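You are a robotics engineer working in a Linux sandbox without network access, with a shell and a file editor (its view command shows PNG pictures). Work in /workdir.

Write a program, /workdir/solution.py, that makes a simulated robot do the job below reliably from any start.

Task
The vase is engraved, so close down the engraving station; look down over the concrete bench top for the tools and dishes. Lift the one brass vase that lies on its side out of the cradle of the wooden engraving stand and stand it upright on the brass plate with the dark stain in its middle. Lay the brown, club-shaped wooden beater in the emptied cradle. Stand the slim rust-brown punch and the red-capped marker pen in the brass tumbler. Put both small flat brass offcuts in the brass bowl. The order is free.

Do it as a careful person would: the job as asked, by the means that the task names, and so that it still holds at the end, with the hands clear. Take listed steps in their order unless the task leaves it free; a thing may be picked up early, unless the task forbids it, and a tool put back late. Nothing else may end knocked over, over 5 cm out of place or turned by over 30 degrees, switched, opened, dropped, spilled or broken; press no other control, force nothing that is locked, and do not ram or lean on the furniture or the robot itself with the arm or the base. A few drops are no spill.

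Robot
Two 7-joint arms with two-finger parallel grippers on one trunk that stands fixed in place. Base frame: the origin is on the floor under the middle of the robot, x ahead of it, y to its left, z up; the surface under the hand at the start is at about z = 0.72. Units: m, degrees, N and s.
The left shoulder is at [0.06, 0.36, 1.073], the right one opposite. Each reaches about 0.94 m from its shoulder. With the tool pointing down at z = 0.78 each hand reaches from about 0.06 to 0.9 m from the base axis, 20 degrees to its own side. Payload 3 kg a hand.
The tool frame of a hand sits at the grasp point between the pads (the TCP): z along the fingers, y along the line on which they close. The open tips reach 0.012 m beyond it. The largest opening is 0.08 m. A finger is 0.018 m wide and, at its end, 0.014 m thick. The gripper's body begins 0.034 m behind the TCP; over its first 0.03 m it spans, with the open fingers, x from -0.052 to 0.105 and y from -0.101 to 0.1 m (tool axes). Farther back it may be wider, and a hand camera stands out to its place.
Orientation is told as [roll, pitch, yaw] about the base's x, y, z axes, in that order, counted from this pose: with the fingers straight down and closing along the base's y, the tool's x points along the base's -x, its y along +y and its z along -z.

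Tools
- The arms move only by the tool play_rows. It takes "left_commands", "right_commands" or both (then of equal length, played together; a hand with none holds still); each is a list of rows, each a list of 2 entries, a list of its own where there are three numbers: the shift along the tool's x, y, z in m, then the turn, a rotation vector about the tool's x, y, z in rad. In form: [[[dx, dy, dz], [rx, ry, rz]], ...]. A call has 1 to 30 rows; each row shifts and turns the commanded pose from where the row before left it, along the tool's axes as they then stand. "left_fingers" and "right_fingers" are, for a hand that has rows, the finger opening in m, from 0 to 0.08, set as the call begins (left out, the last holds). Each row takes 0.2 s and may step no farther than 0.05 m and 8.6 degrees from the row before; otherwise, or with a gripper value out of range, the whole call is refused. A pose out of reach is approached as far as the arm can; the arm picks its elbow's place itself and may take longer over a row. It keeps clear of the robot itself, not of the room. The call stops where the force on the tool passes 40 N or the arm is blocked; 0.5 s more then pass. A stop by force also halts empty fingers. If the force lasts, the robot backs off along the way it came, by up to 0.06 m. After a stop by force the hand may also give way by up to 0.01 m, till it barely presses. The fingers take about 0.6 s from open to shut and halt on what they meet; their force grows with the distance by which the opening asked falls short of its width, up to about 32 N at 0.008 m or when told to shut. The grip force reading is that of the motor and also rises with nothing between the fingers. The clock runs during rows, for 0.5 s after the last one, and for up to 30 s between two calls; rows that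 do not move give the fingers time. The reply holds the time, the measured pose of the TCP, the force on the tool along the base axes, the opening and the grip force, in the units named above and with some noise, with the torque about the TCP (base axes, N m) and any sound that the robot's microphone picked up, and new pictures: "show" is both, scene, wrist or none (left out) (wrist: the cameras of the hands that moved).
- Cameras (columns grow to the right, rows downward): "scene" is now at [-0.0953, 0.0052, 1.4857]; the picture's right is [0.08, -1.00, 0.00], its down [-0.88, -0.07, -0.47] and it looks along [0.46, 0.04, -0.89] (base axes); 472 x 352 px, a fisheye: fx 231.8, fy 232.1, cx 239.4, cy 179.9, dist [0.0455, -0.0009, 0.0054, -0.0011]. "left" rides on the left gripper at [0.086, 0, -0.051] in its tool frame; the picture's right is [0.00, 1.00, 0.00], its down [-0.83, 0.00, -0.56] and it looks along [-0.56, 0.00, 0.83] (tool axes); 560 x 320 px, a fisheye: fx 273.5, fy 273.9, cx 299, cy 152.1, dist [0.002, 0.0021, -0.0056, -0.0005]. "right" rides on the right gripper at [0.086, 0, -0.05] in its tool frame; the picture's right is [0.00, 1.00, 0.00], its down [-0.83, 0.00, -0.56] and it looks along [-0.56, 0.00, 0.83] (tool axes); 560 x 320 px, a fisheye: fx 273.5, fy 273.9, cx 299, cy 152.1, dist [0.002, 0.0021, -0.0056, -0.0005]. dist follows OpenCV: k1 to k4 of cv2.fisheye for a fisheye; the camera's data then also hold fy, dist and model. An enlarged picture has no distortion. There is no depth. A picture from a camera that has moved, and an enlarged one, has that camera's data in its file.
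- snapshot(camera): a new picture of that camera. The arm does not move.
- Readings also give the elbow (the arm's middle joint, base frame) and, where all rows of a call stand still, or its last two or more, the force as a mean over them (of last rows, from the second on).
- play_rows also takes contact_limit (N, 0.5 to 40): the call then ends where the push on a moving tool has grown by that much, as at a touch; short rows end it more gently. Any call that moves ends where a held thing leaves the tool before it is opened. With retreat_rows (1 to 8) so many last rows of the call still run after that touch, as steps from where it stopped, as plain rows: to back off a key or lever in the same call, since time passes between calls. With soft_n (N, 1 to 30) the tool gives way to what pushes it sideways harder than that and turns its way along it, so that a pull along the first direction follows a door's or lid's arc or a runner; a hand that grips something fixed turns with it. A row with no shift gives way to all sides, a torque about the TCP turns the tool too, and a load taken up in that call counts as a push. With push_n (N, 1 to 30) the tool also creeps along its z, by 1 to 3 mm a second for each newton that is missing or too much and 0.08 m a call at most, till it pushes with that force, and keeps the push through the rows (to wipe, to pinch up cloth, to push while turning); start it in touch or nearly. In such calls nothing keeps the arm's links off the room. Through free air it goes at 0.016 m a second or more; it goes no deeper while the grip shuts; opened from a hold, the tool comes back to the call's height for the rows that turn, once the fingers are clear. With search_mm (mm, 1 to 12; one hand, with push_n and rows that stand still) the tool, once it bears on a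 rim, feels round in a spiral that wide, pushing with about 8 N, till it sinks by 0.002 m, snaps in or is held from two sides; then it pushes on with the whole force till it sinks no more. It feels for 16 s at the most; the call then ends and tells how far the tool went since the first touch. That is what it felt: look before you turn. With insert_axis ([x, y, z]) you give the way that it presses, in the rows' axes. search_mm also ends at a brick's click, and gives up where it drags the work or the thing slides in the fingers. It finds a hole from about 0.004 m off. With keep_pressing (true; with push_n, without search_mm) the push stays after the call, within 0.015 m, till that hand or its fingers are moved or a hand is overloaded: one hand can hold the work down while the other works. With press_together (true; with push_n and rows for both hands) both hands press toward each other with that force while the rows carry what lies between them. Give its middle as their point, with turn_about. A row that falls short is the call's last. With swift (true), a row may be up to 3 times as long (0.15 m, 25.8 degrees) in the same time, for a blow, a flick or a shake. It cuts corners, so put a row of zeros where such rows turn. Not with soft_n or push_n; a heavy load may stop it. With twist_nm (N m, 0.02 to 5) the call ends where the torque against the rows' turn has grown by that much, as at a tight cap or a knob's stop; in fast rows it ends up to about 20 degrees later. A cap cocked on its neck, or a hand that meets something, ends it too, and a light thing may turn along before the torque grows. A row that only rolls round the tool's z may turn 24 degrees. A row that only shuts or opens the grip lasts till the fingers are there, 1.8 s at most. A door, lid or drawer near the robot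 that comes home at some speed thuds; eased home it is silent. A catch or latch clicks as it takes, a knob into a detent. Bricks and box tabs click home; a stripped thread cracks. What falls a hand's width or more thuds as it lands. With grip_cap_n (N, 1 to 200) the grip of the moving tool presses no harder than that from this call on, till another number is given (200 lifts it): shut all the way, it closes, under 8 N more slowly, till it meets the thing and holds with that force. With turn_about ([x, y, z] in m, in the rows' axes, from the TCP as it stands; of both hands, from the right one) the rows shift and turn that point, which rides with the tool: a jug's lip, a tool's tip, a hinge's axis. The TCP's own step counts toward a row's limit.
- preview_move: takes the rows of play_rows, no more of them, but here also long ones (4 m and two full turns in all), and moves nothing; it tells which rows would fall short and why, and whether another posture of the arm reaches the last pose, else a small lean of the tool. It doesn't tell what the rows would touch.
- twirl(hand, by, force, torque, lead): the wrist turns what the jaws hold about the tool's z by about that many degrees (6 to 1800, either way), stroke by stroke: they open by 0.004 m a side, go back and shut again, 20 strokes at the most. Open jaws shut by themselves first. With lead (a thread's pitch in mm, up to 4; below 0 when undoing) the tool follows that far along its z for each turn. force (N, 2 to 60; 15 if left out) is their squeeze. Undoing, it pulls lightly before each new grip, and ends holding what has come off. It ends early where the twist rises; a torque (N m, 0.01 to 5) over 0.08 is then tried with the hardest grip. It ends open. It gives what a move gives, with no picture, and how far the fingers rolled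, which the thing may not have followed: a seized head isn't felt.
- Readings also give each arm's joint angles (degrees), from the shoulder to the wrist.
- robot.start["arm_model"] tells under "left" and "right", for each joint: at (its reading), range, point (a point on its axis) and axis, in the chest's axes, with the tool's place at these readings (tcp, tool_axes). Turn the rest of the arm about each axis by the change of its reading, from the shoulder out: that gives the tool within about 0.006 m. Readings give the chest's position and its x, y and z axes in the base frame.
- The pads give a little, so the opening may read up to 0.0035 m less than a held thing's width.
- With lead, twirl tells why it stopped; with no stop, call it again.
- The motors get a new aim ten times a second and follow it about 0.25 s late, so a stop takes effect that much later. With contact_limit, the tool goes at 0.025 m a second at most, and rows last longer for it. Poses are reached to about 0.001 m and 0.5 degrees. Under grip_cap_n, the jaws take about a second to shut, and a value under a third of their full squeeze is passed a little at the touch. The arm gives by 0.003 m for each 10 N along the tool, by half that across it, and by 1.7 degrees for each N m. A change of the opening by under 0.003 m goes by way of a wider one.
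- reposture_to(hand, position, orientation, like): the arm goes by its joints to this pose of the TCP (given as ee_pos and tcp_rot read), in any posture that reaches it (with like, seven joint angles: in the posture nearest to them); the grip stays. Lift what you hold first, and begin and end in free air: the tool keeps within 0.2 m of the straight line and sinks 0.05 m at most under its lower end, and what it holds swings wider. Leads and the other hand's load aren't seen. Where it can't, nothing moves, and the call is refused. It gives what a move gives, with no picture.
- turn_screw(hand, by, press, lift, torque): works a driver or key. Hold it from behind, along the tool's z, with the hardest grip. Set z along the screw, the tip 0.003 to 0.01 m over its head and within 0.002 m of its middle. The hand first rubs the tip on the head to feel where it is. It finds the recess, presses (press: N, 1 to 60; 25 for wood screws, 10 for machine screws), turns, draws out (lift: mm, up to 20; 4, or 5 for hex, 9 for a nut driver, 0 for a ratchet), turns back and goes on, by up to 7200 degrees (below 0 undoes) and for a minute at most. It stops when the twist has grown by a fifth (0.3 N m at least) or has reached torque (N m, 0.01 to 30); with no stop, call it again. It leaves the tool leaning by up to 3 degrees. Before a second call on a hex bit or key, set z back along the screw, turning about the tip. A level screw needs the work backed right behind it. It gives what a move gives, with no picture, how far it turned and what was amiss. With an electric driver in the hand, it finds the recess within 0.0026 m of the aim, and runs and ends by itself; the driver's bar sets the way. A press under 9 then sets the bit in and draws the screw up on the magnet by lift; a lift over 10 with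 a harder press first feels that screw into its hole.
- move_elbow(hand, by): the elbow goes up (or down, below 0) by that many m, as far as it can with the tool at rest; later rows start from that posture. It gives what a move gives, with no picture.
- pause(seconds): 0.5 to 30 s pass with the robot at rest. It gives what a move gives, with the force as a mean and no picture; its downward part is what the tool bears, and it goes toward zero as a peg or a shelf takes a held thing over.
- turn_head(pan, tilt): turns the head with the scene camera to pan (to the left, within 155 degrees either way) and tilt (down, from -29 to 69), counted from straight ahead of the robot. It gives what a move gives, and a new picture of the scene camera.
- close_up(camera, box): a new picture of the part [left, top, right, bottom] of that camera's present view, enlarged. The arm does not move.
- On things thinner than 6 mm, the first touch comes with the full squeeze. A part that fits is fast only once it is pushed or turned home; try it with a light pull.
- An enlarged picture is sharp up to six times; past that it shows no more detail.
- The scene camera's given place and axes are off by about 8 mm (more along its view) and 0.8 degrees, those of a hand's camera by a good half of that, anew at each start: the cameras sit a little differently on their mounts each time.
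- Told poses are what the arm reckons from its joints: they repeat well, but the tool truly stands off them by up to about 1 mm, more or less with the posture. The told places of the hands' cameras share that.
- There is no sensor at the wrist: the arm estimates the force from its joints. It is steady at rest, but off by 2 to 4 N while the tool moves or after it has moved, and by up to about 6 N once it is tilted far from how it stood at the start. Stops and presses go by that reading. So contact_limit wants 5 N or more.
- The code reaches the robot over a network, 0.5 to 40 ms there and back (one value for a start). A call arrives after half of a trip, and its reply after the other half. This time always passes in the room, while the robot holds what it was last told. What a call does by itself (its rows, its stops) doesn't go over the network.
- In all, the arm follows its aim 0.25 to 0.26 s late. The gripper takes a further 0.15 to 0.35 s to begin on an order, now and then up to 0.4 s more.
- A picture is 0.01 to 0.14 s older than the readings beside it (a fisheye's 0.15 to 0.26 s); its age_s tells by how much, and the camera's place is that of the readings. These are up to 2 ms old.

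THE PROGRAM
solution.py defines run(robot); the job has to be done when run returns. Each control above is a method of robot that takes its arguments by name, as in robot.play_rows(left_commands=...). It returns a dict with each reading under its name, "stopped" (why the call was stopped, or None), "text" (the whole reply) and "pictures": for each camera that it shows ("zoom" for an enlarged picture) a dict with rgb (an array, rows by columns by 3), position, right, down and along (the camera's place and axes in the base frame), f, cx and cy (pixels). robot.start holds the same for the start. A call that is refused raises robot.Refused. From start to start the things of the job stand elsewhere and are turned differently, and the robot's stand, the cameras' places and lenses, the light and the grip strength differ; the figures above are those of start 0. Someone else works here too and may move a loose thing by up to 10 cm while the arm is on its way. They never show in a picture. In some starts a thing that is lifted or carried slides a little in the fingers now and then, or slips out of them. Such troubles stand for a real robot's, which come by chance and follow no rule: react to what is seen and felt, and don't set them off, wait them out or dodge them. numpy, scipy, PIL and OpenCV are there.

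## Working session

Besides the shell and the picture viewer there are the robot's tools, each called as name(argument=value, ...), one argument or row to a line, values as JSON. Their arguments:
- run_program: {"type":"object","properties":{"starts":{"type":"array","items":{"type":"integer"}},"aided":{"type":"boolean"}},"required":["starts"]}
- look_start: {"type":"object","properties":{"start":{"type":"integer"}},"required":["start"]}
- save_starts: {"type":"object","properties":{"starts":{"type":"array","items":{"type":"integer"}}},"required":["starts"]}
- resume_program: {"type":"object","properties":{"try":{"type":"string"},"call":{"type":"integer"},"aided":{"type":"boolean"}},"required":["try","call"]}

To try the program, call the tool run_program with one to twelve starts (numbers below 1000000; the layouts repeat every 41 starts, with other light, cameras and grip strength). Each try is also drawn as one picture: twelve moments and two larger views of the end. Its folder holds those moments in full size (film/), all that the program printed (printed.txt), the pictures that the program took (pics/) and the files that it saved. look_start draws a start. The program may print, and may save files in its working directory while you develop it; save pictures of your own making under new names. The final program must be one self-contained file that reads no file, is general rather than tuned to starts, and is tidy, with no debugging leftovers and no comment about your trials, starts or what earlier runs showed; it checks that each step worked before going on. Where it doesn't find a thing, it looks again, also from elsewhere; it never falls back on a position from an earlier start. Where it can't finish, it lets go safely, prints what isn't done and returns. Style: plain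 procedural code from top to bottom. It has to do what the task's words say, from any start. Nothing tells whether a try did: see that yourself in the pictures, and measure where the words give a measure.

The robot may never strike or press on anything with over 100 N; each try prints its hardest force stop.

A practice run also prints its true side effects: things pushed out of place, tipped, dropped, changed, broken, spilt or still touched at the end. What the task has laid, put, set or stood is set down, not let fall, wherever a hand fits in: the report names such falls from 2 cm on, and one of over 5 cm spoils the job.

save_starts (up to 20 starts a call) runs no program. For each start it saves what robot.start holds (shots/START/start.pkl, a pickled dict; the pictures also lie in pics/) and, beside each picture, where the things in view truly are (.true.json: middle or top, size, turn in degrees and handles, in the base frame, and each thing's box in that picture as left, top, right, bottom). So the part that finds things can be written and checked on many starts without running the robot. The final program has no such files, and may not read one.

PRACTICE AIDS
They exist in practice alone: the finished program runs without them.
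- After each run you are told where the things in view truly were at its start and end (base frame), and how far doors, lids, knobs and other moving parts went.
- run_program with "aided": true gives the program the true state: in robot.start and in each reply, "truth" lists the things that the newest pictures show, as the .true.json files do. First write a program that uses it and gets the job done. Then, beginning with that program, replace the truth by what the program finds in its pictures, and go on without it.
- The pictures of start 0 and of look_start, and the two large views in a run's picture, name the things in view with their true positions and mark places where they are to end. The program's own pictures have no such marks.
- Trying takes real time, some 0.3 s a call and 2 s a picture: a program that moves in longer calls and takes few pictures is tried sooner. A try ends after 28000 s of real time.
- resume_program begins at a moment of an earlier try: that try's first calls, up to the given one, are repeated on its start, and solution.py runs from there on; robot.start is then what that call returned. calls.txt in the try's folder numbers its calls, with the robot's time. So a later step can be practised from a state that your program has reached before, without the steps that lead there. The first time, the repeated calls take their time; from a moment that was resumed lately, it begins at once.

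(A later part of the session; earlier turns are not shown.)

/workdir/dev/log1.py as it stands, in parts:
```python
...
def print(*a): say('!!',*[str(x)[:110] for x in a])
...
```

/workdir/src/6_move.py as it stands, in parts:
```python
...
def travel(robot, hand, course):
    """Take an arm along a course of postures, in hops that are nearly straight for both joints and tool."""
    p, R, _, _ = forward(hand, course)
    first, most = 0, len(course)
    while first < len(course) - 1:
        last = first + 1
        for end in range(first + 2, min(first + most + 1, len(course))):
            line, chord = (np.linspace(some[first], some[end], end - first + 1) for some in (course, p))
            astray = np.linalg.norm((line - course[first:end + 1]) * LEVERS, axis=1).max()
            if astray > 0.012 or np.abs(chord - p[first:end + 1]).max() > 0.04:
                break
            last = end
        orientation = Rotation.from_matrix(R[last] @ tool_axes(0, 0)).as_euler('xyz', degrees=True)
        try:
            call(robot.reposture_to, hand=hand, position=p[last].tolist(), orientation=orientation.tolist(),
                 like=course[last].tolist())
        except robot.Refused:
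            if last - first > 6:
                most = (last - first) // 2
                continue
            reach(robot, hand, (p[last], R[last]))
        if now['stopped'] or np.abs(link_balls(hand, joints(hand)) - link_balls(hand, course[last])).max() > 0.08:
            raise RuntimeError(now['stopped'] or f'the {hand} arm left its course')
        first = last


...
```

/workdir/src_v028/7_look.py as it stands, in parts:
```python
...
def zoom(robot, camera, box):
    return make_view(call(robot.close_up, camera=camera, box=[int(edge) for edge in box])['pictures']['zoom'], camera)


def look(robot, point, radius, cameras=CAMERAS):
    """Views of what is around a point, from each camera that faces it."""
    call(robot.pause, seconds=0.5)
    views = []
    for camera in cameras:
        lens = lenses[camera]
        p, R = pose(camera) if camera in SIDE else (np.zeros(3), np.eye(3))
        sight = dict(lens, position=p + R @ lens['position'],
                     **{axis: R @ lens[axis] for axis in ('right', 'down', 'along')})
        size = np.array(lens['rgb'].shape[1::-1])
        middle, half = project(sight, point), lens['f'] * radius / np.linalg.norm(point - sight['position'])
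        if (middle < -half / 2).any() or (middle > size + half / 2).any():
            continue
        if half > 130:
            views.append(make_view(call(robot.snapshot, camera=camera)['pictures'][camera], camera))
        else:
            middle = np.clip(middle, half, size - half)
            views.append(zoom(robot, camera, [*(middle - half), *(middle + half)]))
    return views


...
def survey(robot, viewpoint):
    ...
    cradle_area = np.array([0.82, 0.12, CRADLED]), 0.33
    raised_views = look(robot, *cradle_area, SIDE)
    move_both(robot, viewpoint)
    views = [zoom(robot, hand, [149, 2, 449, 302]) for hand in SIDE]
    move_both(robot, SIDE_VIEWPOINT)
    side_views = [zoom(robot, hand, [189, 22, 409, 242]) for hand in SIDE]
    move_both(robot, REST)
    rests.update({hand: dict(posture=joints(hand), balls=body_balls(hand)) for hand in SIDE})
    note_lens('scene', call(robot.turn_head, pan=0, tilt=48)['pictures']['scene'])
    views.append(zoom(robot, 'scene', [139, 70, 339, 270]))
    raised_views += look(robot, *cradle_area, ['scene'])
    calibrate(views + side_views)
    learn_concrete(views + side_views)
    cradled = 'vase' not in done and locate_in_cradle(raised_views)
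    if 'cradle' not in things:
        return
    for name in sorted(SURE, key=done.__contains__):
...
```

run_program(
  starts=[270,271,272,273,274,275,276,277,278,279],
  aided=false,
)

```text
start 270: the program ran to its end; ended at 541 s after 287 calls; force stops 0; side effects: none; picture: runs/033_start270/film.png
truly, at the start (base frame, m): unfinished brass vase middle [0.827, 0.06, 1.067], turned -77.0 degrees; tarnished brass plate middle [0.501, -0.257, 0.73], turned -103.0 degrees; wooden beater middle [0.667, 0.331, 0.736], turned -95.0 degrees; stand cradle top [0.827, 0.06, 1.03], turned -77.0 degrees; marker pen middle [0.501, 0.087, 0.729], turned 57.0 degrees; brass tumbler middle [0.381, 0.146, 0.768], turned 90.0 degrees; engraving stand middle [0.832, 0.057, 0.889], turned -90.0 degrees; engraving punch middle [0.341, 0.007, 0.724], turned -91.0 degrees; brass offcut middle [0.278, -0.158, 0.724], turned 174.0 degrees; brass bowl middle [0.301, -0.35, 0.745], turned 79.0 degrees; brass offcut middle [0.32, -0.492, 0.724], turned 97.0 degrees; rail nut middle [0.784, -0.02, 1.019], turned to 0.0 degrees (shut 0.0, open 1440.0)
truly, at the end (base frame, m): unfinished brass vase middle [0.502, -0.256, 0.875], turned -109.0 degrees; tarnished brass plate middle [0.501, -0.257, 0.73], turned -103.0 degrees; wooden beater middle [0.813, 0.056, 1.063], turned 13.0 degrees; stand cradle top [0.827, 0.06, 1.03], turned -77.0 degrees; marker pen middle [0.393, 0.129, 0.792], turned 115.0 degrees; brass tumbler middle [0.385, 0.148, 0.768], turned 99.0 degrees; engraving stand middle [0.832, 0.057, 0.889], turned -90.0 degrees; engraving punch middle [0.376, 0.164, 0.779], turned -66.0 degrees; brass offcut middle [0.3, -0.349,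 0.74], turned 119.0 degrees; brass bowl middle [0.301, -0.35, 0.745], turned 79.0 degrees; brass offcut middle [0.301, -0.35, 0.732], turned -56.0 degrees; finished brass vase middle [0.487, 0.581, 0.878], turned -65.0 degrees; big brass vase middle [0.447, 0.776, 0.917], turned -75.0 degrees
truly, parts that move: rail nut turns from 0 (shut) to 1440 (open) degrees: 0 at the start, 0 to 0 on the way, 0 at the end; washer slides from 0 (shut) to 6 (open) mm: -0 at the start, -0 to -0 on the way, 0 at the end; rail nut turns from 0 (shut) to 1440 (open) degrees: 0 at the start, 0 to 0 on the way, 0 at the end; rail nut turns from 0 (shut) to 1440 (open) degrees: 0 at the start, 0 to 0 on the way, 0 at the end

start 271: the program ran to its end; ended at 513 s after 264 calls; force stops 0; side effects: none; picture: runs/033_start271/film.png
truly, at the start (base frame, m): unfinished brass vase middle [0.777, 0.11, 1.067], turned -77.0 degrees; tarnished brass plate middle [0.455, -0.199, 0.73], turned -46.0 degrees; wooden beater middle [0.529, 0.297, 0.736], turned 13.0 degrees; stand cradle top [0.777, 0.11, 1.03], turned -77.0 degrees; marker pen middle [0.248, 0.239, 0.729], turned -174.0 degrees; brass tumbler middle [0.414, 0.174, 0.768], turned -66.0 degrees; engraving stand middle [0.782, 0.107, 0.889], turned -90.0 degrees; engraving punch middle [0.291, 0.057, 0.724], turned -91.0 degrees; brass offcut middle [0.347, 0.024, 0.724], turned -58.0 degrees; brass bowl middle [0.349, -0.507, 0.745], turned -49.0 degrees; brass offcut middle [0.246, -0.245, 0.724], turned -128.0 degrees; rail nut middle [0.734, 0.03, 1.019], turned to 0.0 degrees (shut 0.0, open 1440.0)
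truly, at the end (base frame, m): unfinished brass vase middle [0.453, -0.195, 0.875], turned -100.0 degrees; tarnished brass plate middle [0.455, -0.199, 0.73], turned -46.0 degrees; wooden beater middle [0.773, 0.109, 1.061], turned 14.0 degrees; stand cradle top [0.777, 0.11, 1.03], turned -77.0 degrees; marker pen middle [0.414, 0.163, 0.791], turned -2.0 degrees; brass tumbler middle [0.414, 0.174, 0.768], turned -66.0 degrees; engraving stand middle [0.782, 0.107, 0.889], turned -90.0 degrees; engraving punch middle [0.414, 0.193, 0.78], turned -78.0 degrees; brass offcut middle [0.348, -0.51, 0.739], turned 157.0 degrees; brass bowl middle [0.349, -0.507, 0.745], turned -49.0 degrees; brass offcut middle [0.352, -0.508, 0.731], turned 144.0 degrees; finished brass vase middle [0.437, 0.631, 0.878], turned -65.0 degrees
truly, parts that move: rail nut turns from 0 (shut) to 1440 (open) degrees: 0 at the start, 0 to 0 on the way, 0 at the end; washer slides from 0 (shut) to 6 (open) mm: -0 at the start, -0 to -0 on the way, -0 at the end; rail nut turns from 0 (shut) to 1440 (open) degrees: 0 at the start, 0 to 0 on the way, 0 at the end; rail nut turns from 0 (shut) to 1440 (open) degrees: 0 at the start, 0 to 0 on the way, 0 at the end

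start 272: the program ran to its end; ended at 457 s after 245 calls; force stops 0; side effects: none; picture: runs/033_start272/film.png
truly, at the start (base frame, m): unfinished brass vase middle [0.777, 0.21, 1.067], turned -77.0 degrees; tarnished brass plate middle [0.47, -0.02, 0.73], turned -90.0 degrees; wooden beater middle [0.43, 0.39, 0.736], turned 0.0 degrees; stand cradle top [0.777, 0.21, 1.03], turned -77.0 degrees; marker pen middle [0.256, 0.297, 0.729], turned -134.0 degrees; brass tumbler middle [0.446, 0.177, 0.768], turned 116.0 degrees; engraving stand middle [0.782, 0.207, 0.889], turned -90.0 degrees; engraving punch middle [0.291, 0.157, 0.724], turned -91.0 degrees; brass offcut middle [0.254, -0.016, 0.724], turned -101.0 degrees; brass bowl middle [0.252, -0.205, 0.745], turned -134.0 degrees; brass offcut middle [0.358, -0.42, 0.724], turned 83.0 degrees; rail nut middle [0.734, 0.13, 1.019], turned to 0.0 degrees (shut 0.0, open 1440.0)
truly, at the end (base frame, m): unfinished brass vase middle [0.468, -0.022, 0.875], turned 48.0 degrees; tarnished brass plate middle [0.47, -0.02, 0.73], turned -90.0 degrees; wooden beater middle [0.786, 0.211, 1.059], turned -167.0 degrees; stand cradle top [0.777, 0.21, 1.03], turned -77.0 degrees; marker pen middle [0.442, 0.167, 0.791], turned -4.0 degrees; brass tumbler middle [0.446, 0.177, 0.768], turned 116.0 degrees; engraving stand middle [0.782, 0.207, 0.889], turned -90.0 degrees; brass offcut middle [0.254, -0.205, 0.74], turned -120.0 degrees; brass bowl middle [0.252, -0.205, 0.745], turned -134.0 degrees; finished brass vase middle [0.437, 0.731, 0.878], turned -65.0 degrees
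truly, parts that move: rail nut turns from 0 (shut) to 1440 (open) degrees: 0 at the start, 0 to 0 on the way, 0 at the end; washer slides from 0 (shut) to 6 (open) mm: -0 at the start, -0 to -0 on the way, 0 at the end; rail nut turns from 0 (shut) to 1440 (open) degrees: 0 at the start, 0 to 0 on the way, 0 at the end; rail nut turns from 0 (shut) to 1440 (open) degrees: 0 at the start, 0 to 0 on the way, -0 at the end

start 273: the program ran to its end; ended at 752 s after 368 calls; force stops 0; side effects: none; picture: runs/033_start273/film.png
truly, at the start (base frame, m): unfinished brass vase middle [0.777, 0.311, 1.067], turned -77.0 degrees; tarnished brass plate middle [0.532, 0.054, 0.73], turned 170.0 degrees; wooden beater middle [0.492, 0.335, 0.736], turned -81.0 degrees; stand cradle top [0.777, 0.31, 1.03], turned -77.0 degrees; marker pen middle [0.334, 0.435, 0.729], turned 6.0 degrees; brass tumbler middle [0.394, 0.35, 0.768], turned -94.0 degrees; engraving stand middle [0.782, 0.307, 0.889], turned -90.0 degrees; engraving punch middle [0.291, 0.258, 0.724], turned -91.0 degrees; brass offcut middle [0.227, 0.142, 0.724], turned -88.0 degrees; brass bowl middle [0.253, -0.062, 0.745], turned -119.0 degrees; brass offcut middle [0.297, -0.28, 0.724], turned 146.0 degrees
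truly, at the end (base frame, m): unfinished brass vase middle [0.534, 0.054, 0.875], turned -154.0 degrees; tarnished brass plate middle [0.532, 0.054, 0.73], turned 170.0 degrees; wooden beater middle [0.78, 0.309, 1.06], turned -167.0 degrees; stand cradle top [0.777, 0.31, 1.03], turned -77.0 degrees; marker pen middle [0.401, 0.331, 0.792], turned -77.0 degrees; brass tumbler middle [0.394, 0.35, 0.768], turned -94.0 degrees; engraving stand middle [0.782, 0.307, 0.889], turned -90.0 degrees; engraving punch middle [0.389, 0.369, 0.78], turned -79.0 degrees; brass offcut middle [0.25, -0.067, 0.74], turned -119.0 degrees; brass bowl middle [0.253, -0.062, 0.745], turned -119.0 degrees
truly, parts that move: washer slides from 0 (shut) to 6 (open) mm: -0 at the start, -0 to -0 on the way, -0 at the end; rail nut turns from 0 (shut) to 1440 (open) degrees: 0 at the start, 0 to 0 on the way, 0 at the end; rail nut turns from 0 (shut) to 1440 (open) degrees: 0 at the start, 0 to 0 on the way, 0 at the end; rail nut turns from 0 (shut) to 1440 (open) degrees: 0 at the start, 0 to 0 on the way, 0 at the end; rail nut turns from 0 (shut) to 1440 (open) degrees: 0 at the start, 0 to 0 on the way, -0 at the end

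start 274: the program ran to its end; ended at 473 s after 250 calls; force stops 0; side effects: none; picture: runs/033_start274/film.png
truly, at the start (base frame, m): unfinished brass vase middle [0.877, 0.21, 1.067], turned -77.0 degrees; tarnished brass plate middle [0.565, -0.158, 0.73], turned 94.0 degrees; wooden beater middle [0.613, 0.408, 0.736], turned 168.0 degrees; stand cradle top [0.877, 0.21, 1.03], turned -77.0 degrees; marker pen middle [0.36, 0.327, 0.729], turned 177.0 degrees; brass tumbler middle [0.535, 0.161, 0.768], turned -68.0 degrees; engraving stand middle [0.882, 0.207, 0.889], turned -90.0 degrees; engraving punch middle [0.391, 0.157, 0.724], turned -91.0 degrees; brass offcut middle [0.346, -0.283, 0.724], turned 28.0 degrees; brass bowl middle [0.371, -0.066, 0.745], turned 108.0 degrees; brass offcut middle [0.444, -0.31, 0.724], turned 39.0 degrees; rail nut middle [0.834, 0.13, 1.019], turned to 0.0 degrees (shut 0.0, open 1440.0)
truly, at the end (base frame, m): unfinished brass vase middle [0.564, -0.155, 0.875], turned 20.0 degrees; tarnished brass plate middle [0.565, -0.158, 0.73], turned 94.0 degrees; wooden beater middle [0.857, 0.204, 1.065], turned -167.0 degrees; stand cradle top [0.877, 0.209, 1.03], turned -77.0 degrees; marker pen middle [0.521, 0.145, 0.792], turned 31.0 degrees; brass tumbler middle [0.535, 0.161, 0.768], turned -68.0 degrees; engraving stand middle [0.882, 0.207, 0.889], turned -90.0 degrees; brass offcut middle [0.368, -0.068, 0.74], turned 44.0 degrees; brass bowl middle [0.371, -0.066, 0.745], turned 108.0 degrees
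truly, parts that move: rail nut turns from 0 (shut) to 1440 (open) degrees: 0 at the start, 0 to 0 on the way, 0 at the end; washer slides from 0 (shut) to 6 (open) mm: -0 at the start, -0 to -0 on the way, 0 at the end; rail nut turns from 0 (shut) to 1440 (open) degrees: 0 at the start, 0 to 0 on the way, 0 at the end; rail nut turns from 0 (shut) to 1440 (open) degrees: 0 at the start, 0 to 0 on the way, 0 at the end

start 275: the program ran to its end; ended at 469 s after 253 calls; force stops 0; side effects: none; picture: runs/033_start275/film.png
truly, at the start (base frame, m): unfinished brass vase middle [0.777, 0.311, 1.067], turned -77.0 degrees; tarnished brass plate middle [0.523, 0.054, 0.73], turned -88.0 degrees; wooden beater middle [0.45, 0.545, 0.736], turned -173.0 degrees; stand cradle top [0.777, 0.31, 1.03], turned -77.0 degrees; marker pen middle [0.436, 0.23, 0.729], turned -50.0 degrees; brass tumbler middle [0.434, 0.412, 0.768], turned 103.0 degrees; engraving stand middle [0.782, 0.307, 0.889], turned -90.0 degrees; engraving punch middle [0.291, 0.258, 0.724], turned -91.0 degrees; brass offcut middle [0.357, 0.193, 0.724], turned 111.0 degrees; brass bowl middle [0.271, -0.141, 0.745], turned -152.0 degrees; brass offcut middle [0.409, -0.228, 0.724], turned 177.0 degrees; rail nut middle [0.734, 0.23, 1.019], turned to 0.0 degrees (shut 0.0, open 1440.0)
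truly, at the end (base frame, m): unfinished brass vase middle [0.519, 0.051, 0.875], turned -169.0 degrees; tarnished brass plate middle [0.523, 0.054, 0.73], turned -88.0 degrees; wooden beater middle [0.773, 0.308, 1.061], turned 12.0 degrees; stand cradle top [0.777, 0.31, 1.03], turned -77.0 degrees; marker pen middle [0.427, 0.432, 0.792], turned -87.0 degrees; brass tumbler middle [0.434, 0.412, 0.768], turned 102.0 degrees; engraving stand middle [0.782, 0.307, 0.889], turned -90.0 degrees; brass offcut middle [0.271, -0.141, 0.74], turned 122.0 degrees; brass bowl middle [0.271, -0.141, 0.745], turned -152.0 degrees
truly, parts that move: rail nut turns from 0 (shut) to 1440 (open) degrees: 0 at the start, 0 to 0 on the way, 0 at the end; washer slides from 0 (shut) to 6 (open) mm: -0 at the start, -0 to -0 on the way, -0 at the end; rail nut turns from 0 (shut) to 1440 (open) degrees: 0 at the start, 0 to 0 on the way, 0 at the end; rail nut turns from 0 (shut) to 1440 (open) degrees: 0 at the start, 0 to 0 on the way, 0 at the end

start 276: the program ran to its end; ended at 525 s after 282 calls; force stops 0; side effects: none; picture: runs/033_start276/film.png
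truly, at the start (base frame, m): unfinished brass vase middle [0.777, 0.11, 1.067], turned -77.0 degrees; tarnished brass plate middle [0.492, -0.18, 0.73], turned 106.0 degrees; wooden beater middle [0.533, 0.29, 0.736], turned 177.0 degrees; stand cradle top [0.777, 0.11, 1.03], turned -77.0 degrees; marker pen middle [0.27, 0.17, 0.729], turned -90.0 degrees; brass tumbler middle [0.35, 0.187, 0.768], turned 69.0 degrees; engraving stand middle [0.782, 0.107, 0.889], turned -90.0 degrees; engraving punch middle [0.291, 0.057, 0.724], turned -91.0 degrees; brass offcut middle [0.364, 0.026, 0.724], turned -60.0 degrees; brass bowl middle [0.263, -0.284, 0.745], turned 105.0 degrees; brass offcut middle [0.332, -0.442, 0.724], turned -101.0 degrees; rail nut middle [0.734, 0.03, 1.019], turned to 0.0 degrees (shut 0.0, open 1440.0)
truly, at the end (base frame, m): unfinished brass vase middle [0.491, -0.178, 0.875], turned -110.0 degrees; tarnished brass plate middle [0.492, -0.18, 0.73], turned 106.0 degrees; wooden beater middle [0.784, 0.111, 1.059], turned -167.0 degrees; stand cradle top [0.777, 0.11, 1.03], turned -77.0 degrees; marker pen middle [0.361, 0.194, 0.791], turned 90.0 degrees; brass tumbler middle [0.35, 0.187, 0.768], turned 69.0 degrees; engraving stand middle [0.782, 0.107, 0.889], turned -90.0 degrees; brass offcut middle [0.263, -0.283, 0.74], turned -102.0 degrees; brass bowl middle [0.263, -0.284, 0.745], turned 105.0 degrees; brass offcut middle [0.263, -0.284, 0.732], turned -118.0 degrees; finished brass vase middle [0.437, 0.631, 0.878], turned -65.0 degrees
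truly, parts that move: rail nut turns from 0 (shut) to 1440 (open) degrees: 0 at the start, 0 to 0 on the way, 0 at the end; washer slides from 0 (shut) to 6 (open) mm: -0 at the start, -0 to -0 on the way, -0 at the end; rail nut turns from 0 (shut) to 1440 (open) degrees: 0 at the start, 0 to 0 on the way, 0 at the end; rail nut turns from 0 (shut) to 1440 (open) degrees: 0 at the start, 0 to 0 on the way, 0 at the end

start 277: the program ran to its end; ended at 527 s after 270 calls; force stops 0; side effects: none; picture: runs/033_start277/film.png
truly, at the start (base frame, m): unfinished brass vase middle [0.777, 0.11, 1.067], turned -77.0 degrees; tarnished brass plate middle [0.47, -0.12, 0.73], turned -90.0 degrees; wooden beater middle [0.43, 0.29, 0.736], turned 0.0 degrees; stand cradle top [0.777, 0.11, 1.03], turned -77.0 degrees; marker pen middle [0.302, 0.227, 0.729], turned -165.0 degrees; brass tumbler middle [0.445, 0.106, 0.768], turned -163.0 degrees; engraving stand middle [0.782, 0.107, 0.889], turned -90.0 degrees; engraving punch middle [0.291, 0.057, 0.724], turned -91.0 degrees; brass offcut middle [0.215, 0.041, 0.724], turned -111.0 degrees; brass bowl middle [0.338, -0.465, 0.745], turned 104.0 degrees; brass offcut middle [0.44, -0.347, 0.724], turned -124.0 degrees; rail nut middle [0.734, 0.03, 1.019], turned to 0.0 degrees (shut 0.0, open 1440.0)
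truly, at the end (base frame, m): unfinished brass vase middle [0.469, -0.121, 0.875], turned -116.0 degrees; tarnished brass plate middle [0.47, -0.12, 0.73], turned -90.0 degrees; wooden beater middle [0.776, 0.109, 1.06], turned 13.0 degrees; stand cradle top [0.777, 0.11, 1.03], turned -77.0 degrees; marker pen middle [0.435, 0.088, 0.792], turned -104.0 degrees; brass tumbler middle [0.445, 0.106, 0.768], turned -163.0 degrees; engraving stand middle [0.782, 0.107, 0.889], turned -90.0 degrees; engraving punch middle [0.457, 0.12, 0.779], turned -118.0 degrees; brass offcut middle [0.335, -0.468, 0.728], turned 139.0 degrees; brass bowl middle [0.338, -0.465, 0.745], turned 104.0 degrees; brass offcut middle [0.335, -0.469, 0.736], turned 166.0 degrees; finished brass vase middle [0.437, 0.631, 0.878], turned -65.0 degrees
truly, parts that move: rail nut turns from 0 (shut) to 1440 (open) degrees: 0 at the start, 0 to 0 on the way, 0 at the end; washer slides from 0 (shut) to 6 (open) mm: -0 at the start, -0 to -0 on the way, -0 at the end; rail nut turns from 0 (shut) to 1440 (open) degrees: 0 at the start, 0 to 0 on the way, 0 at the end; rail nut turns from 0 (shut) to 1440 (open) degrees: 0 at the start, 0 to 0 on the way, 0 at the end
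the pen is not in the fingers

start 278: the program ran to its end; ended at 442 s after 242 calls; force stops 0; side effects: none; picture: runs/033_start278/film.png
truly, at the start (base frame, m): unfinished brass vase middle [0.777, 0.211, 1.067], turned -77.0 degrees; tarnished brass plate middle [0.435, 0.001, 0.73], turned 178.0 degrees; wooden beater middle [0.416, 0.345, 0.736], turned -154.0 degrees; stand cradle top [0.777, 0.21, 1.03], turned -77.0 degrees; marker pen middle [0.233, 0.136, 0.729], turned -100.0 degrees; brass tumbler middle [0.446, 0.175, 0.768], turned 34.0 degrees; engraving stand middle [0.782, 0.207, 0.889], turned -90.0 degrees; engraving punch middle [0.291, 0.158, 0.724], turned -91.0 degrees; brass offcut middle [0.429, -0.221, 0.724], turned 56.0 degrees; brass bowl middle [0.305, -0.298, 0.745], turned -4.0 degrees; brass offcut middle [0.381, -0.153, 0.724], turned -145.0 degrees; washer middle [0.733, 0.135, 1.019], slid to -0.0 (shut 0.0, open 0.006); rail nut middle [0.734, 0.13, 1.019], turned to 0.0 degrees (shut 0.0, open 1440.0)
truly, at the end (base frame, m): unfinished brass vase middle [0.431, -0.002, 0.875], turned 31.0 degrees; tarnished brass plate middle [0.435, 0.001, 0.73], turned 178.0 degrees; wooden beater middle [0.779, 0.214, 1.059], turned 12.0 degrees; stand cradle top [0.777, 0.21, 1.03], turned -77.0 degrees; marker pen middle [0.443, 0.163, 0.791], turned -4.0 degrees; brass tumbler middle [0.446, 0.175, 0.768], turned 34.0 degrees; engraving stand middle [0.782, 0.207, 0.889], turned -90.0 degrees; engraving punch middle [0.455, 0.191, 0.779], turned -126.0 degrees; brass offcut middle [0.305, -0.296, 0.74], turned 78.0 degrees; brass bowl middle [0.305, -0.298, 0.745], turned -4.0 degrees; brass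 offcut middle [0.304, -0.299, 0.732], turned -90.0 degrees; finished brass vase middle [0.437, 0.731, 0.878], turned -65.0 degrees
truly, parts that move: washer slides from 0 (shut) to 6 (open) mm: -0 at the start, -0 to -0 on the way, 0 at the end; rail nut turns from 0 (shut) to 1440 (open) degrees: 0 at the start, 0 to 0 on the way, 0 at the end; rail nut turns from 0 (shut) to 1440 (open) degrees: 0 at the start, 0 to 0 on the way, 0 at the end; rail nut turns from 0 (shut) to 1440 (open) degrees: 0 at the start, 0 to 0 on the way, 0 at the end; rail nut turns from 0 (shut) to 1440 (open) degrees: 0 at the start, 0 to 0 on the way, 0 at the end

start 279: the program ran to its end; ended at 456 s after 252 calls; force stops 0; side effects: none; picture: runs/033_start279/film.png
truly, at the start (base frame, m): unfinished brass vase middle [0.827, 0.16, 1.067], turned -77.0 degrees; tarnished brass plate middle [0.571, -0.133, 0.73], turned -97.0 degrees; wooden beater middle [0.545, 0.284, 0.736], turned 95.0 degrees; stand cradle top [0.827, 0.16, 1.03], turned -77.0 degrees; marker pen middle [0.3, 0.265, 0.729], turned 78.0 degrees; brass tumbler middle [0.382, 0.248, 0.768], turned 7.0 degrees; engraving stand middle [0.832, 0.157, 0.889], turned -90.0 degrees; engraving punch middle [0.341, 0.107, 0.724], turned -91.0 degrees; brass offcut middle [0.289, -0.228, 0.724], turned 147.0 degrees; brass bowl middle [0.374, -0.436, 0.745], turned -101.0 degrees; brass offcut middle [0.398, -0.225, 0.724], turned 128.0 degrees; rail nut middle [0.784, 0.08, 1.019], turned to 0.0 degrees (shut 0.0, open 1440.0)
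truly, at the end (base frame, m): unfinished brass vase middle [0.569, -0.137, 0.875], turned 66.0 degrees; tarnished brass plate middle [0.571, -0.133, 0.73], turned -97.0 degrees; wooden beater middle [0.832, 0.16, 1.06], turned -167.0 degrees; stand cradle top [0.827, 0.16, 1.03], turned -77.0 degrees; marker pen middle [0.388, 0.228, 0.792], turned 105.0 degrees; brass tumbler middle [0.382, 0.248, 0.768], turned 7.0 degrees; engraving stand middle [0.832, 0.157, 0.889], turned -90.0 degrees; brass offcut middle [0.377, -0.44, 0.738], turned 115.0 degrees; brass bowl middle [0.374, -0.436, 0.745], turned -101.0 degrees; brass offcut middle [0.37, -0.435, 0.731], turned -171.0 degrees; finished brass vase middle [0.487, 0.681, 0.878], turned -65.0 degrees
truly, parts that move: rail nut turns from 0 (shut) to 1440 (open) degrees: 0 at the start, 0 to 0 on the way, 0 at the end; washer slides from 0 (shut) to 6 (open) mm: -0 at the start, -0 to -0 on the way, 0 at the end; rail nut turns from 0 (shut) to 1440 (open) degrees: 0 at the start, 0 to 0 on the way, 0 at the end; rail nut turns from 0 (shut) to 1440 (open) degrees: 0 at the start, 0 to 0 on the way, 0 at the end
Not sure: the first offcut was let go at the bowl but is not seen there.
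```

```bash
cd /workdir && python tools/endcheck.py 033 270:.385,.148,.301,-.35 271:.414,.174,.349,-.507 272:.446,.177,.252,-.205 273:.394,.35,.253,-.062 274:.535,.161,.371,-.066 275:.434,.412,.271,-.141 276:.35,.187,.263,-.284 277:.445,.106,.338,-.465 278:.446,.175,.305,-.298 279:.382,.248,.374,-.436; cat tools/nudges.py | head -30; for s in 270 273; do awk '{printf "%s:%s:%s ", $1,$2,$4} END{print ""}' runs/033_start$s/calls.txt | sed 's/play_rows/R/g; s/reposture_to/P/g; s/close_up/z/g; s/snapshot/S/g; s/pause/w/g; s/turn_head/H/g' | sed -E 's/([0-9]+):[0-9.]+:/\1/g' | fold -w 200; done
```

```text
"""nudges.py runs...: when the tumbler/bowl/plate/cradle truly moved or turned"""
import pickle,sys,glob,numpy as np
for p in sys.argv[1:]:
  for f in sorted(glob.glob(f'/workdir/runs/{p}*/log.pkl')):
    st,L=pickle.load(open(f,'rb')); T={}; cur=None; ph=None; out=[]; t=0
    for e in L:
        if e[0]=='mark':
            if e[1][0]=='plan': cur=e[1][1]['name']
            if e[1][0]!='end': ph=e[1][0]
            continue
        t=e[2].get('t',t)
        for k,v in e[3].items():
            if k in('tumbler','bowl','plate','cradle'):
                c=np.array(v.get('centre',v.get('top')))
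                if k in T:
                    d=np.linalg.norm(c-T[k][0])*1000; a=(v['yaw']-T[k][1]+180)%360-180
                    if d>1.5 or abs(a)>1.5: out.append('%.0f %s/%s %s %.0fmm %.0fdeg'%(t,cur,ph,k,d,a))
                T[k]=c,v['yaw']
    print(f.split('/')[-2],'; '.join(out))
    del L
1w 2S 3S 4R 5z 6z 7R 8z 9z 10R 11H 12z 13w 14z 15R 16P 17P 18w 19z 20z 21S 22R 23R 24R 25R 26R 27R 28P 29P 30P 31P 32w 33z 34z 35S 36R 37R 38R 39R 40R 41P 42P 43P 44R 45P 46P 47P 48P 49w 50z 51S 52z 5
3R 54R 55R 56R 57R 58R 59P 60P 61P 62P 63w 64z 65S 66z 67R 68R 69R 70w 71z 72S 73z 74R 75R 76w 77z 78S 79z 80R 81P 82w 83z 84S 85z 86R 87R 88R 89R 90R 91R 92P 93P 94P 95P 96w 97z 98S 99z 100R 101R 102
R 103w 104z 105S 106z 107R 108R 109w 110z 111S 112z 113P 114P 115P 116R 117P 118P 119P 120P 121w 122z 123z 124S 125R 126R 127R 128R 129R 130R 131P 132P 133P 134P 135w 136z 137z 138S 139R 140R 141R 142
w 143z 144z 145S 146R 147R 148R 149w 150z 151z 152S 153P 154P 155P 156P 157R 158P 159P 160P 161P 162P 163w 164z 165S 166z 167R 168R 169R 170R 171R 172R 173P 174P 175P 176P 177w 178z 179S 180z 181R 182
R 183R 184w 185z 186S 187z 188R 189R 190w 191z 192S 193z 194P 195P 196P 197P 198R 199P 200P 201P 202w 203z 204z 205S 206R 207R 208R 209R 210R 211R 212P 213P 214P 215P 216P 217w 218z 219z 220S 221R 222
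R 223R 224w 225z 226z 227S 228R 229R 230w 231z 232z 233S 234P 235P 236R 237P 238P 239P 240P 241w 242z 243S 244z 245R 246R 247R 248R 249R 250R 251P 252P 253P 254P 255P 256P 257P 258P 259w 260z 261S 262
z 263R 264R 265R 266R 267R 268w 269z 270S 271z 272P 273P 274w 275z 276z 277R 278z 279z 280R 281z 282z 283R 284H 285z 286w 287z 
1w 2S 3S 4R 5z 6z 7R 8z 9z 10R 11H 12z 13w 14z 15R 16P 17P 18P 19w 20z 21S 22z 23R 24R 25R 26R 27R 28R 29P 30P 31P 32P 33w 34z 35S 36z 37R 38R 39R 40w 41z 42S 43z 44R 45R 46w 47z 48S 49z 50P 51P 52P 5
3R 54P 55P 56P 57w 58z 59z 60S 61R 62R 63R 64R 65R 66R 67P 68P 69P 70P 71w 72z 73z 74S 75R 76R 77R 78w 79z 80z 81S 82R 83R 84w 85z 86z 87S 88R 89P 90w 91z 92z 93S 94R 95R 96R 97R 98R 99R 100P 101P 102
P 103P 104w 105z 106z 107S 108R 109R 110R 111R 112R 113R 114P 115w 116z 117z 118S 119R 120R 121R 122R 123R 124R 125P 126P 127P 128w 129z 130z 131S 132R 133R 134R 135w 136z 137z 138S 139R 140R 141R 142
w 143z 144z 145S 146P 147P 148P 149P 150R 151P 152P 153P 154P 155w 156z 157S 158z 159w 160z 161S 162z 163w 164z 165S 166z 167R 168P 169P 170P 171P 172w 173z 174S 175z 176R 177R 178R 179R 180R 181R 182
P 183P 184P 185P 186w 187z 188S 189z 190w 191z 192S 193z 194R 195R 196R 197R 198R 199P 200P 201P 202P 203R 204P 205P 206P 207w 208z 209z 210S 211R 212R 213R 214R 215R 216R 217P 218P 219P 220P 221w 222
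z 223z 224S 225R 226R 227R 228w 229z 230z 231S 232R 233R 234w 235z 236z 237S 238P 239P 240P 241P 242P 243R 244P 245P 246w 247z 248S 249z 250R 251R 252R 253R 254R 255R 256P 257P 258P 259P 260P 261P 262
P 263P 264P 265w 266z 267S 268z 269R 270R 271R 272w 273z 274S 275z 276R 277R 278w 279z 280S 281z 282R 283P 284P 285P 286P 287P 288P 289w 290z 291S 292z 293R 294R 295R 296R 297R 298R 299P 300P 301P 302
P 303P 304P 305P 306P 307P 308P 309P 310P 311P 312w 313z 314S 315z 316R 317R 318R 319R 320R 321R 322P 323P 324P 325P 326w 327z 328S 329z 330R 331R 332R 333R 334R 335R 336P 337P 338P 339P 340w 341z 342
S 343z 344R 345R 346R 347R 348R 349w 350z 351S 352z 353P 354P 355w 356z 357z 358R 359z 360z 361R 362z 363z 364R 365H 366z 367w 368z 
```

View /tmp/a.png

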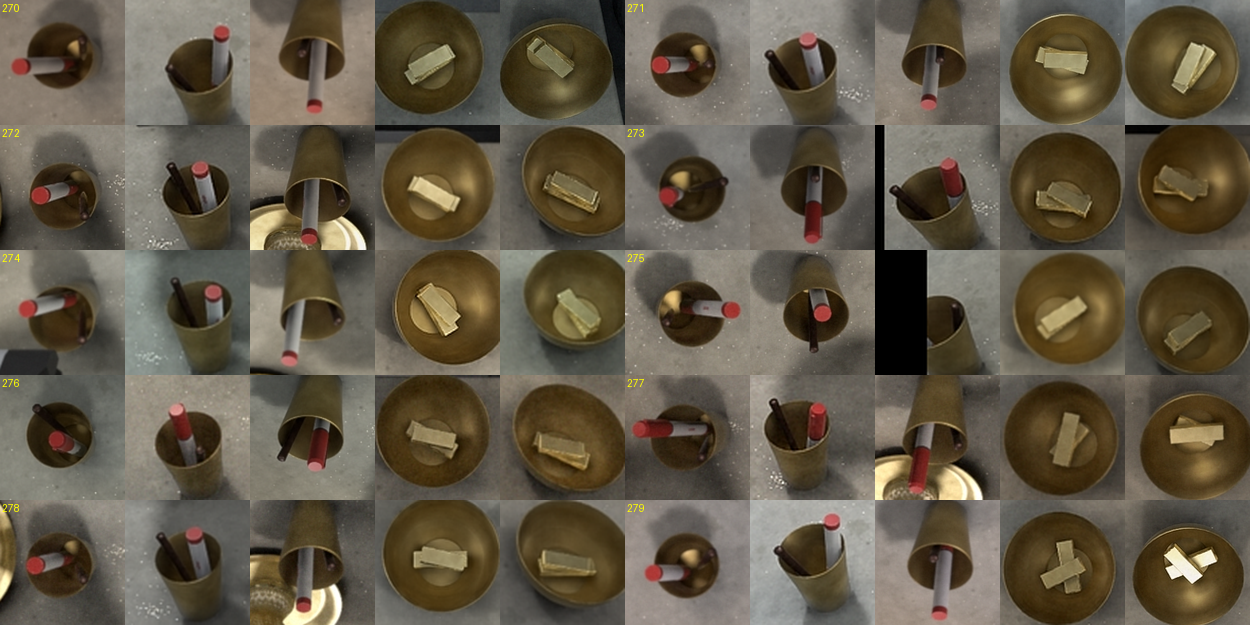

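```bash
cd /workdir && cat tools/endcheck.py; cat > solution.py <<'E'
def run(robot):
    print(robot.start['text'][-250:])
    print({k: robot.start[k] for k in robot.start if k.endswith(('ee_pos', 'tcp_rot', 'width', '_force'))})
E
```

```text
"""endcheck.py run 'start:tx,ty,bx,by' ...: crops of the last survey pictures round the tumbler and bowl -> /tmp/a.png"""
import sys,glob,json
import numpy as np
from PIL import Image, ImageDraw
run=sys.argv[1]; S=125
rows=[]
for a in sys.argv[2:]:
    s,v=a.split(':'); tx,ty,bx,by=map(float,v.split(','))
    fs=sorted(glob.glob(f'/workdir/runs/{run}_start{s}/pics/*_zoom.json'))[-6:-1]
    row=Image.new("RGB",(S*5,S)); k=0
    for pt,r,n in (([tx,ty,0.81],0.07,3),([bx,by,0.745],0.065,2)):
        c=[]
        for f in fs:
            j=json.load(open(f)); d=np.array(pt)-j['position']; z=d@j['along']
            u=j['cx']+j['f']*(d@j['right'])/z; w=j['cy']+j['f']*(d@j['down'])/z; h=j['f']*r/z
            im=Image.open(f[:-4]+'png').convert('RGB')
            if z>0 and 0<u<im.width and 0<w<im.height:
                c.append((-(-d[2]/np.linalg.norm(d)),im.crop((int(u-h),int(w-h),int(u+h),int(w+h))).resize((S,S),Image.LANCZOS)))
        c.sort(key=lambda t:t[0])
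        for i,(_,im) in enumerate(c[:n]): row.paste(im,((k+i)*S,0))
        k+=n
    ImageDraw.Draw(row).text((2,2),s,fill=(255,255,0)); rows.append(row)
o=Image.new("RGB",(S*10,S*((len(rows)+1)//2)))
for i,r in enumerate(rows): o.paste(r,(i%2*S*5,S*(i//2)))
o.save('/tmp/a.png')
```

resume_program(
  try="runs/033_start270",
  call=146,
  aided=true,
)

```text
start 270: the program ran to its end; ended at 295 s after 0 calls; force stops 0; side effects: punch is still touched; picture: runs/034_start270/film.png
truly, at the start (base frame, m): unfinished brass vase middle [0.827, 0.06, 1.067], turned -77.0 degrees; tarnished brass plate middle [0.501, -0.257, 0.73], turned -103.0 degrees; wooden beater middle [0.667, 0.331, 0.736], turned -95.0 degrees; stand cradle top [0.827, 0.06, 1.03], turned -77.0 degrees; marker pen middle [0.501, 0.087, 0.729], turned 57.0 degrees; brass tumbler middle [0.381, 0.146, 0.768], turned 90.0 degrees; engraving stand middle [0.832, 0.057, 0.889], turned -90.0 degrees; engraving punch middle [0.341, 0.007, 0.724], turned -91.0 degrees; brass offcut middle [0.278, -0.158, 0.724], turned 174.0 degrees; brass bowl middle [0.301, -0.35, 0.745], turned 79.0 degrees; brass offcut middle [0.32, -0.492, 0.724], turned 97.0 degrees; rail nut middle [0.784, -0.02, 1.019], turned to 0.0 degrees (shut 0.0, open 1440.0)
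truly, at the end (base frame, m): unfinished brass vase middle [0.827, 0.06, 1.067], turned -77.0 degrees; tarnished brass plate middle [0.501, -0.257, 0.73], turned -103.0 degrees; wooden beater middle [0.667, 0.331, 0.736], turned -95.0 degrees; stand cradle top [0.827, 0.06, 1.03], turned -77.0 degrees; marker pen middle [0.501, 0.087, 0.729], turned 57.0 degrees; brass tumbler middle [0.381, 0.146, 0.768], turned 90.0 degrees; engraving stand middle [0.832, 0.057, 0.889], turned -90.0 degrees; engraving punch middle [0.373, 0.161, 0.783], turned -63.0 degrees; brass offcut middle [0.3, -0.349, 0.74], turned 119.0 degrees; brass bowl middle [0.301, -0.35, 0.745], turned 79.0 degrees; brass offcut middle [0.301, -0.35, 0.732], turned -56.0 degrees; crumpled grey film middle [0.309, 0.348, 0.726], its own corners [[0.266, 0.426, 0.72], [0.271, 0.267, 0.724], [0.362, 0.294, 0.722], [0.341, 0.41, 0.731]], 100% lying open; rubber slipper middle [0.477, 0.42, 0.746], turned -72.0 degrees; finished brass vase middle [0.487, 0.581, 0.878], turned -65.0 degrees; big brass vase middle [0.447, 0.776, 0.917], turned -75.0 degrees
truly, parts that move: rail nut turns from 0 (shut) to 1440 (open) degrees: 0 at the start, 0 to 0 on the way, 0 at the end
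.0, 58.5, -153.1]
right_elbow: [0.27, -0.2091, 1.273]
right joints allow a turn about the tool's z of: [270.0, -50.0]
chest position: [0.0002, -0.0001, 1.073]
chest axes: [[1.0, 0.0, 0.0], [0.0, 1.0, 0.0], [0.0, 0.0, 1.0]]
head pan, tilt: [0.0, 47.9]
{'left_ee_pos': [0.3312, 0.6196, 1.25], 'left_tcp_rot': [0.4, -21.9, -72.0], 'left_force': [1.3, -0.8, 1.7], 'left_width': 0.0269, 'left_grip_force': 0.0, 'right_ee_pos': [0.3731, 0.1613, 0.8271], 'right_tcp_rot': [0.3, -71.4, 116.8], 'right_force': [2.2, -2.0, 0.4], 'right_width': 0.0087, 'right_grip_force': 36.9}
```

resume_program(
  try="runs/033_start270",
  call=183,
  aided=true,
)

```text
start 270: the program ran to its end; ended at 366 s after 0 calls; force stops 0; side effects: marker is still touched; picture: runs/035_start270/film.png
truly, at the start (base frame, m): unfinished brass vase middle [0.827, 0.06, 1.067], turned -77.0 degrees; tarnished brass plate middle [0.501, -0.257, 0.73], turned -103.0 degrees; wooden beater middle [0.667, 0.331, 0.736], turned -95.0 degrees; stand cradle top [0.827, 0.06, 1.03], turned -77.0 degrees; marker pen middle [0.501, 0.087, 0.729], turned 57.0 degrees; brass tumbler middle [0.381, 0.146, 0.768], turned 90.0 degrees; engraving stand middle [0.832, 0.057, 0.889], turned -90.0 degrees; engraving punch middle [0.341, 0.007, 0.724], turned -91.0 degrees; brass offcut middle [0.278, -0.158, 0.724], turned 174.0 degrees; brass bowl middle [0.301, -0.35, 0.745], turned 79.0 degrees; brass offcut middle [0.32, -0.492, 0.724], turned 97.0 degrees; rail nut middle [0.784, -0.02, 1.019], turned to 0.0 degrees (shut 0.0, open 1440.0)
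truly, at the end (base frame, m): unfinished brass vase middle [0.827, 0.06, 1.067], turned -77.0 degrees; tarnished brass plate middle [0.501, -0.257, 0.73], turned -103.0 degrees; wooden beater middle [0.667, 0.331, 0.736], turned -95.0 degrees; stand cradle top [0.827, 0.06, 1.03], turned -77.0 degrees; marker pen middle [0.392, 0.13, 0.792], turned 114.0 degrees; brass tumbler middle [0.385, 0.148, 0.768], turned 99.0 degrees; engraving stand middle [0.832, 0.057, 0.889], turned -90.0 degrees; brass offcut middle [0.3, -0.349, 0.74], turned 119.0 degrees; brass bowl middle [0.301, -0.35, 0.745], turned 79.0 degrees; brass offcut middle [0.301, -0.35, 0.732], turned -56.0 degrees; crumpled grey film middle [0.309, 0.348, 0.726], its own corners [[0.266, 0.426, 0.72], [0.271, 0.267, 0.724], [0.362, 0.294, 0.722], [0.341, 0.41, 0.731]], 100% lying open; rubber slipper middle [0.477, 0.42, 0.746], turned -72.0 degrees
truly, parts that move: rail nut turns from 0 (shut) to 1440 (open) degrees: 0 at the start, 0 to 0 on the way, 0 at the end
st axes: [[1.0, 0.0, 0.0], [0.0, 1.0, 0.0], [0.0, 0.0, 1.0]]
head pan, tilt: [0.0, 47.9]
stopped in row 15 (left hand): the force on the tool changed by as much as was asked; the commanded pose now lies on the row's line, as far along as the tool got
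{'left_ee_pos': [0.4, 0.1168, 0.8464], 'left_tcp_rot': [-0.2, -56.7, 115.5], 'left_force': [-1.4, -2.2, 0.1], 'left_width': 0.0158, 'left_grip_force': 37.1, 'right_ee_pos': [0.3305, -0.6203, 1.25], 'right_tcp_rot': [0.2, -22.0, 72.1], 'right_force': [0.8, -0.6, 1.7], 'right_width': 0.0207, 'right_grip_force': 0.0}
```

resume_program(
  try="runs/033_start270",
  call=181,
  aided=true,
)

```text
start 270: the program ran to its end; ended at 357 s after 0 calls; force stops 0; side effects: marker is still touched; picture: runs/036_start270/film.png
truly, at the start (base frame, m): unfinished brass vase middle [0.827, 0.06, 1.067], turned -77.0 degrees; tarnished brass plate middle [0.501, -0.257, 0.73], turned -103.0 degrees; wooden beater middle [0.667, 0.331, 0.736], turned -95.0 degrees; stand cradle top [0.827, 0.06, 1.03], turned -77.0 degrees; marker pen middle [0.501, 0.087, 0.729], turned 57.0 degrees; brass tumbler middle [0.381, 0.146, 0.768], turned 90.0 degrees; engraving stand middle [0.832, 0.057, 0.889], turned -90.0 degrees; engraving punch middle [0.341, 0.007, 0.724], turned -91.0 degrees; brass offcut middle [0.278, -0.158, 0.724], turned 174.0 degrees; brass bowl middle [0.301, -0.35, 0.745], turned 79.0 degrees; brass offcut middle [0.32, -0.492, 0.724], turned 97.0 degrees; rail nut middle [0.784, -0.02, 1.019], turned to 0.0 degrees (shut 0.0, open 1440.0)
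truly, at the end (base frame, m): unfinished brass vase middle [0.827, 0.06, 1.067], turned -77.0 degrees; tarnished brass plate middle [0.501, -0.257, 0.73], turned -103.0 degrees; wooden beater middle [0.667, 0.331, 0.736], turned -95.0 degrees; stand cradle top [0.827, 0.06, 1.03], turned -77.0 degrees; marker pen middle [0.39, 0.129, 0.935], turned 116.0 degrees; brass tumbler middle [0.385, 0.148, 0.768], turned 99.0 degrees; engraving stand middle [0.832, 0.057, 0.889], turned -90.0 degrees; brass offcut middle [0.3, -0.349, 0.74], turned 119.0 degrees; brass bowl middle [0.301, -0.35, 0.745], turned 79.0 degrees; brass offcut middle [0.301, -0.35, 0.732], turned -56.0 degrees; crumpled grey film middle [0.309, 0.348, 0.726], its own corners [[0.266, 0.426, 0.72], [0.271, 0.267, 0.724], [0.362, 0.294, 0.722], [0.341, 0.41, 0.731]], 100% lying open; rubber slipper middle [0.477, 0.42, 0.746], turned -72.0 degrees
truly, parts that move: rail nut turns from 0 (shut) to 1440 (open) degrees: 0 at the start, 0 to 0 on the way, 0 at the end
2, -97.6]
right_elbow: [-0.091, -0.4481, 1.349]
left joints allow a turn about the tool's z of: [70.0, -310.0]
chest position: [0.0001, -0.0001, 1.073]
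chest axes: [[1.0, 0.0, 0.0001], [0.0, 1.0, 0.0], [-0.0001, 0.0, 1.0]]
head pan, tilt: [0.0, 47.9]
{'left_ee_pos': [0.3984, 0.1158, 0.9891], 'left_tcp_rot': [0.2, -57.2, 115.2], 'left_force': [-0.7, -2.4, -1.1], 'left_width': 0.0158, 'left_grip_force': 37.1, 'right_ee_pos': [0.3303, -0.6202, 1.25], 'right_tcp_rot': [0.2, -22.0, 72.1], 'right_force': [1.5, 0.5, 0.6], 'right_width': 0.0207, 'right_grip_force': 0.0}
```

```bash
cd /workdir && ls runs/033_start270/pics | grep png | sed -n '50,75p' | tr '\n' ' '; python - <<'E'
from PIL import Image
import glob
fs=[f for n in (143,144,150,151,178,179,180,185,186,187) for f in glob.glob(f'/workdir/runs/033_start270/pics/{n:03d}_*.png')]
print(fs)
o=Image.new('RGB',(5*300,600))
for i,f in enumerate(fs):
    im=Image.open(f).convert('RGB'); im.thumbnail((300,300)); o.paste(im,(i%5*300,i//5*300))
o.save('/tmp/b.png')
E
```

```text
169_zoom.png 170_right.png 175_zoom.png 176_zoom.png 177_right.png 190_zoom.png 191_left.png 192_zoom.png 206_zoom.png 207_left.png 208_zoom.png 214_zoom.png 215_left.png 216_zoom.png 220_zoom.png 221_left.png 222_zoom.png 233_zoom.png 234_zoom.png 235_right.png 250_zoom.png 251_zoom.png 252_right.png 257_zoom.png 258_zoom.png 259_right.png ['/workdir/runs/033_start270/pics/144_zoom.png']
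```

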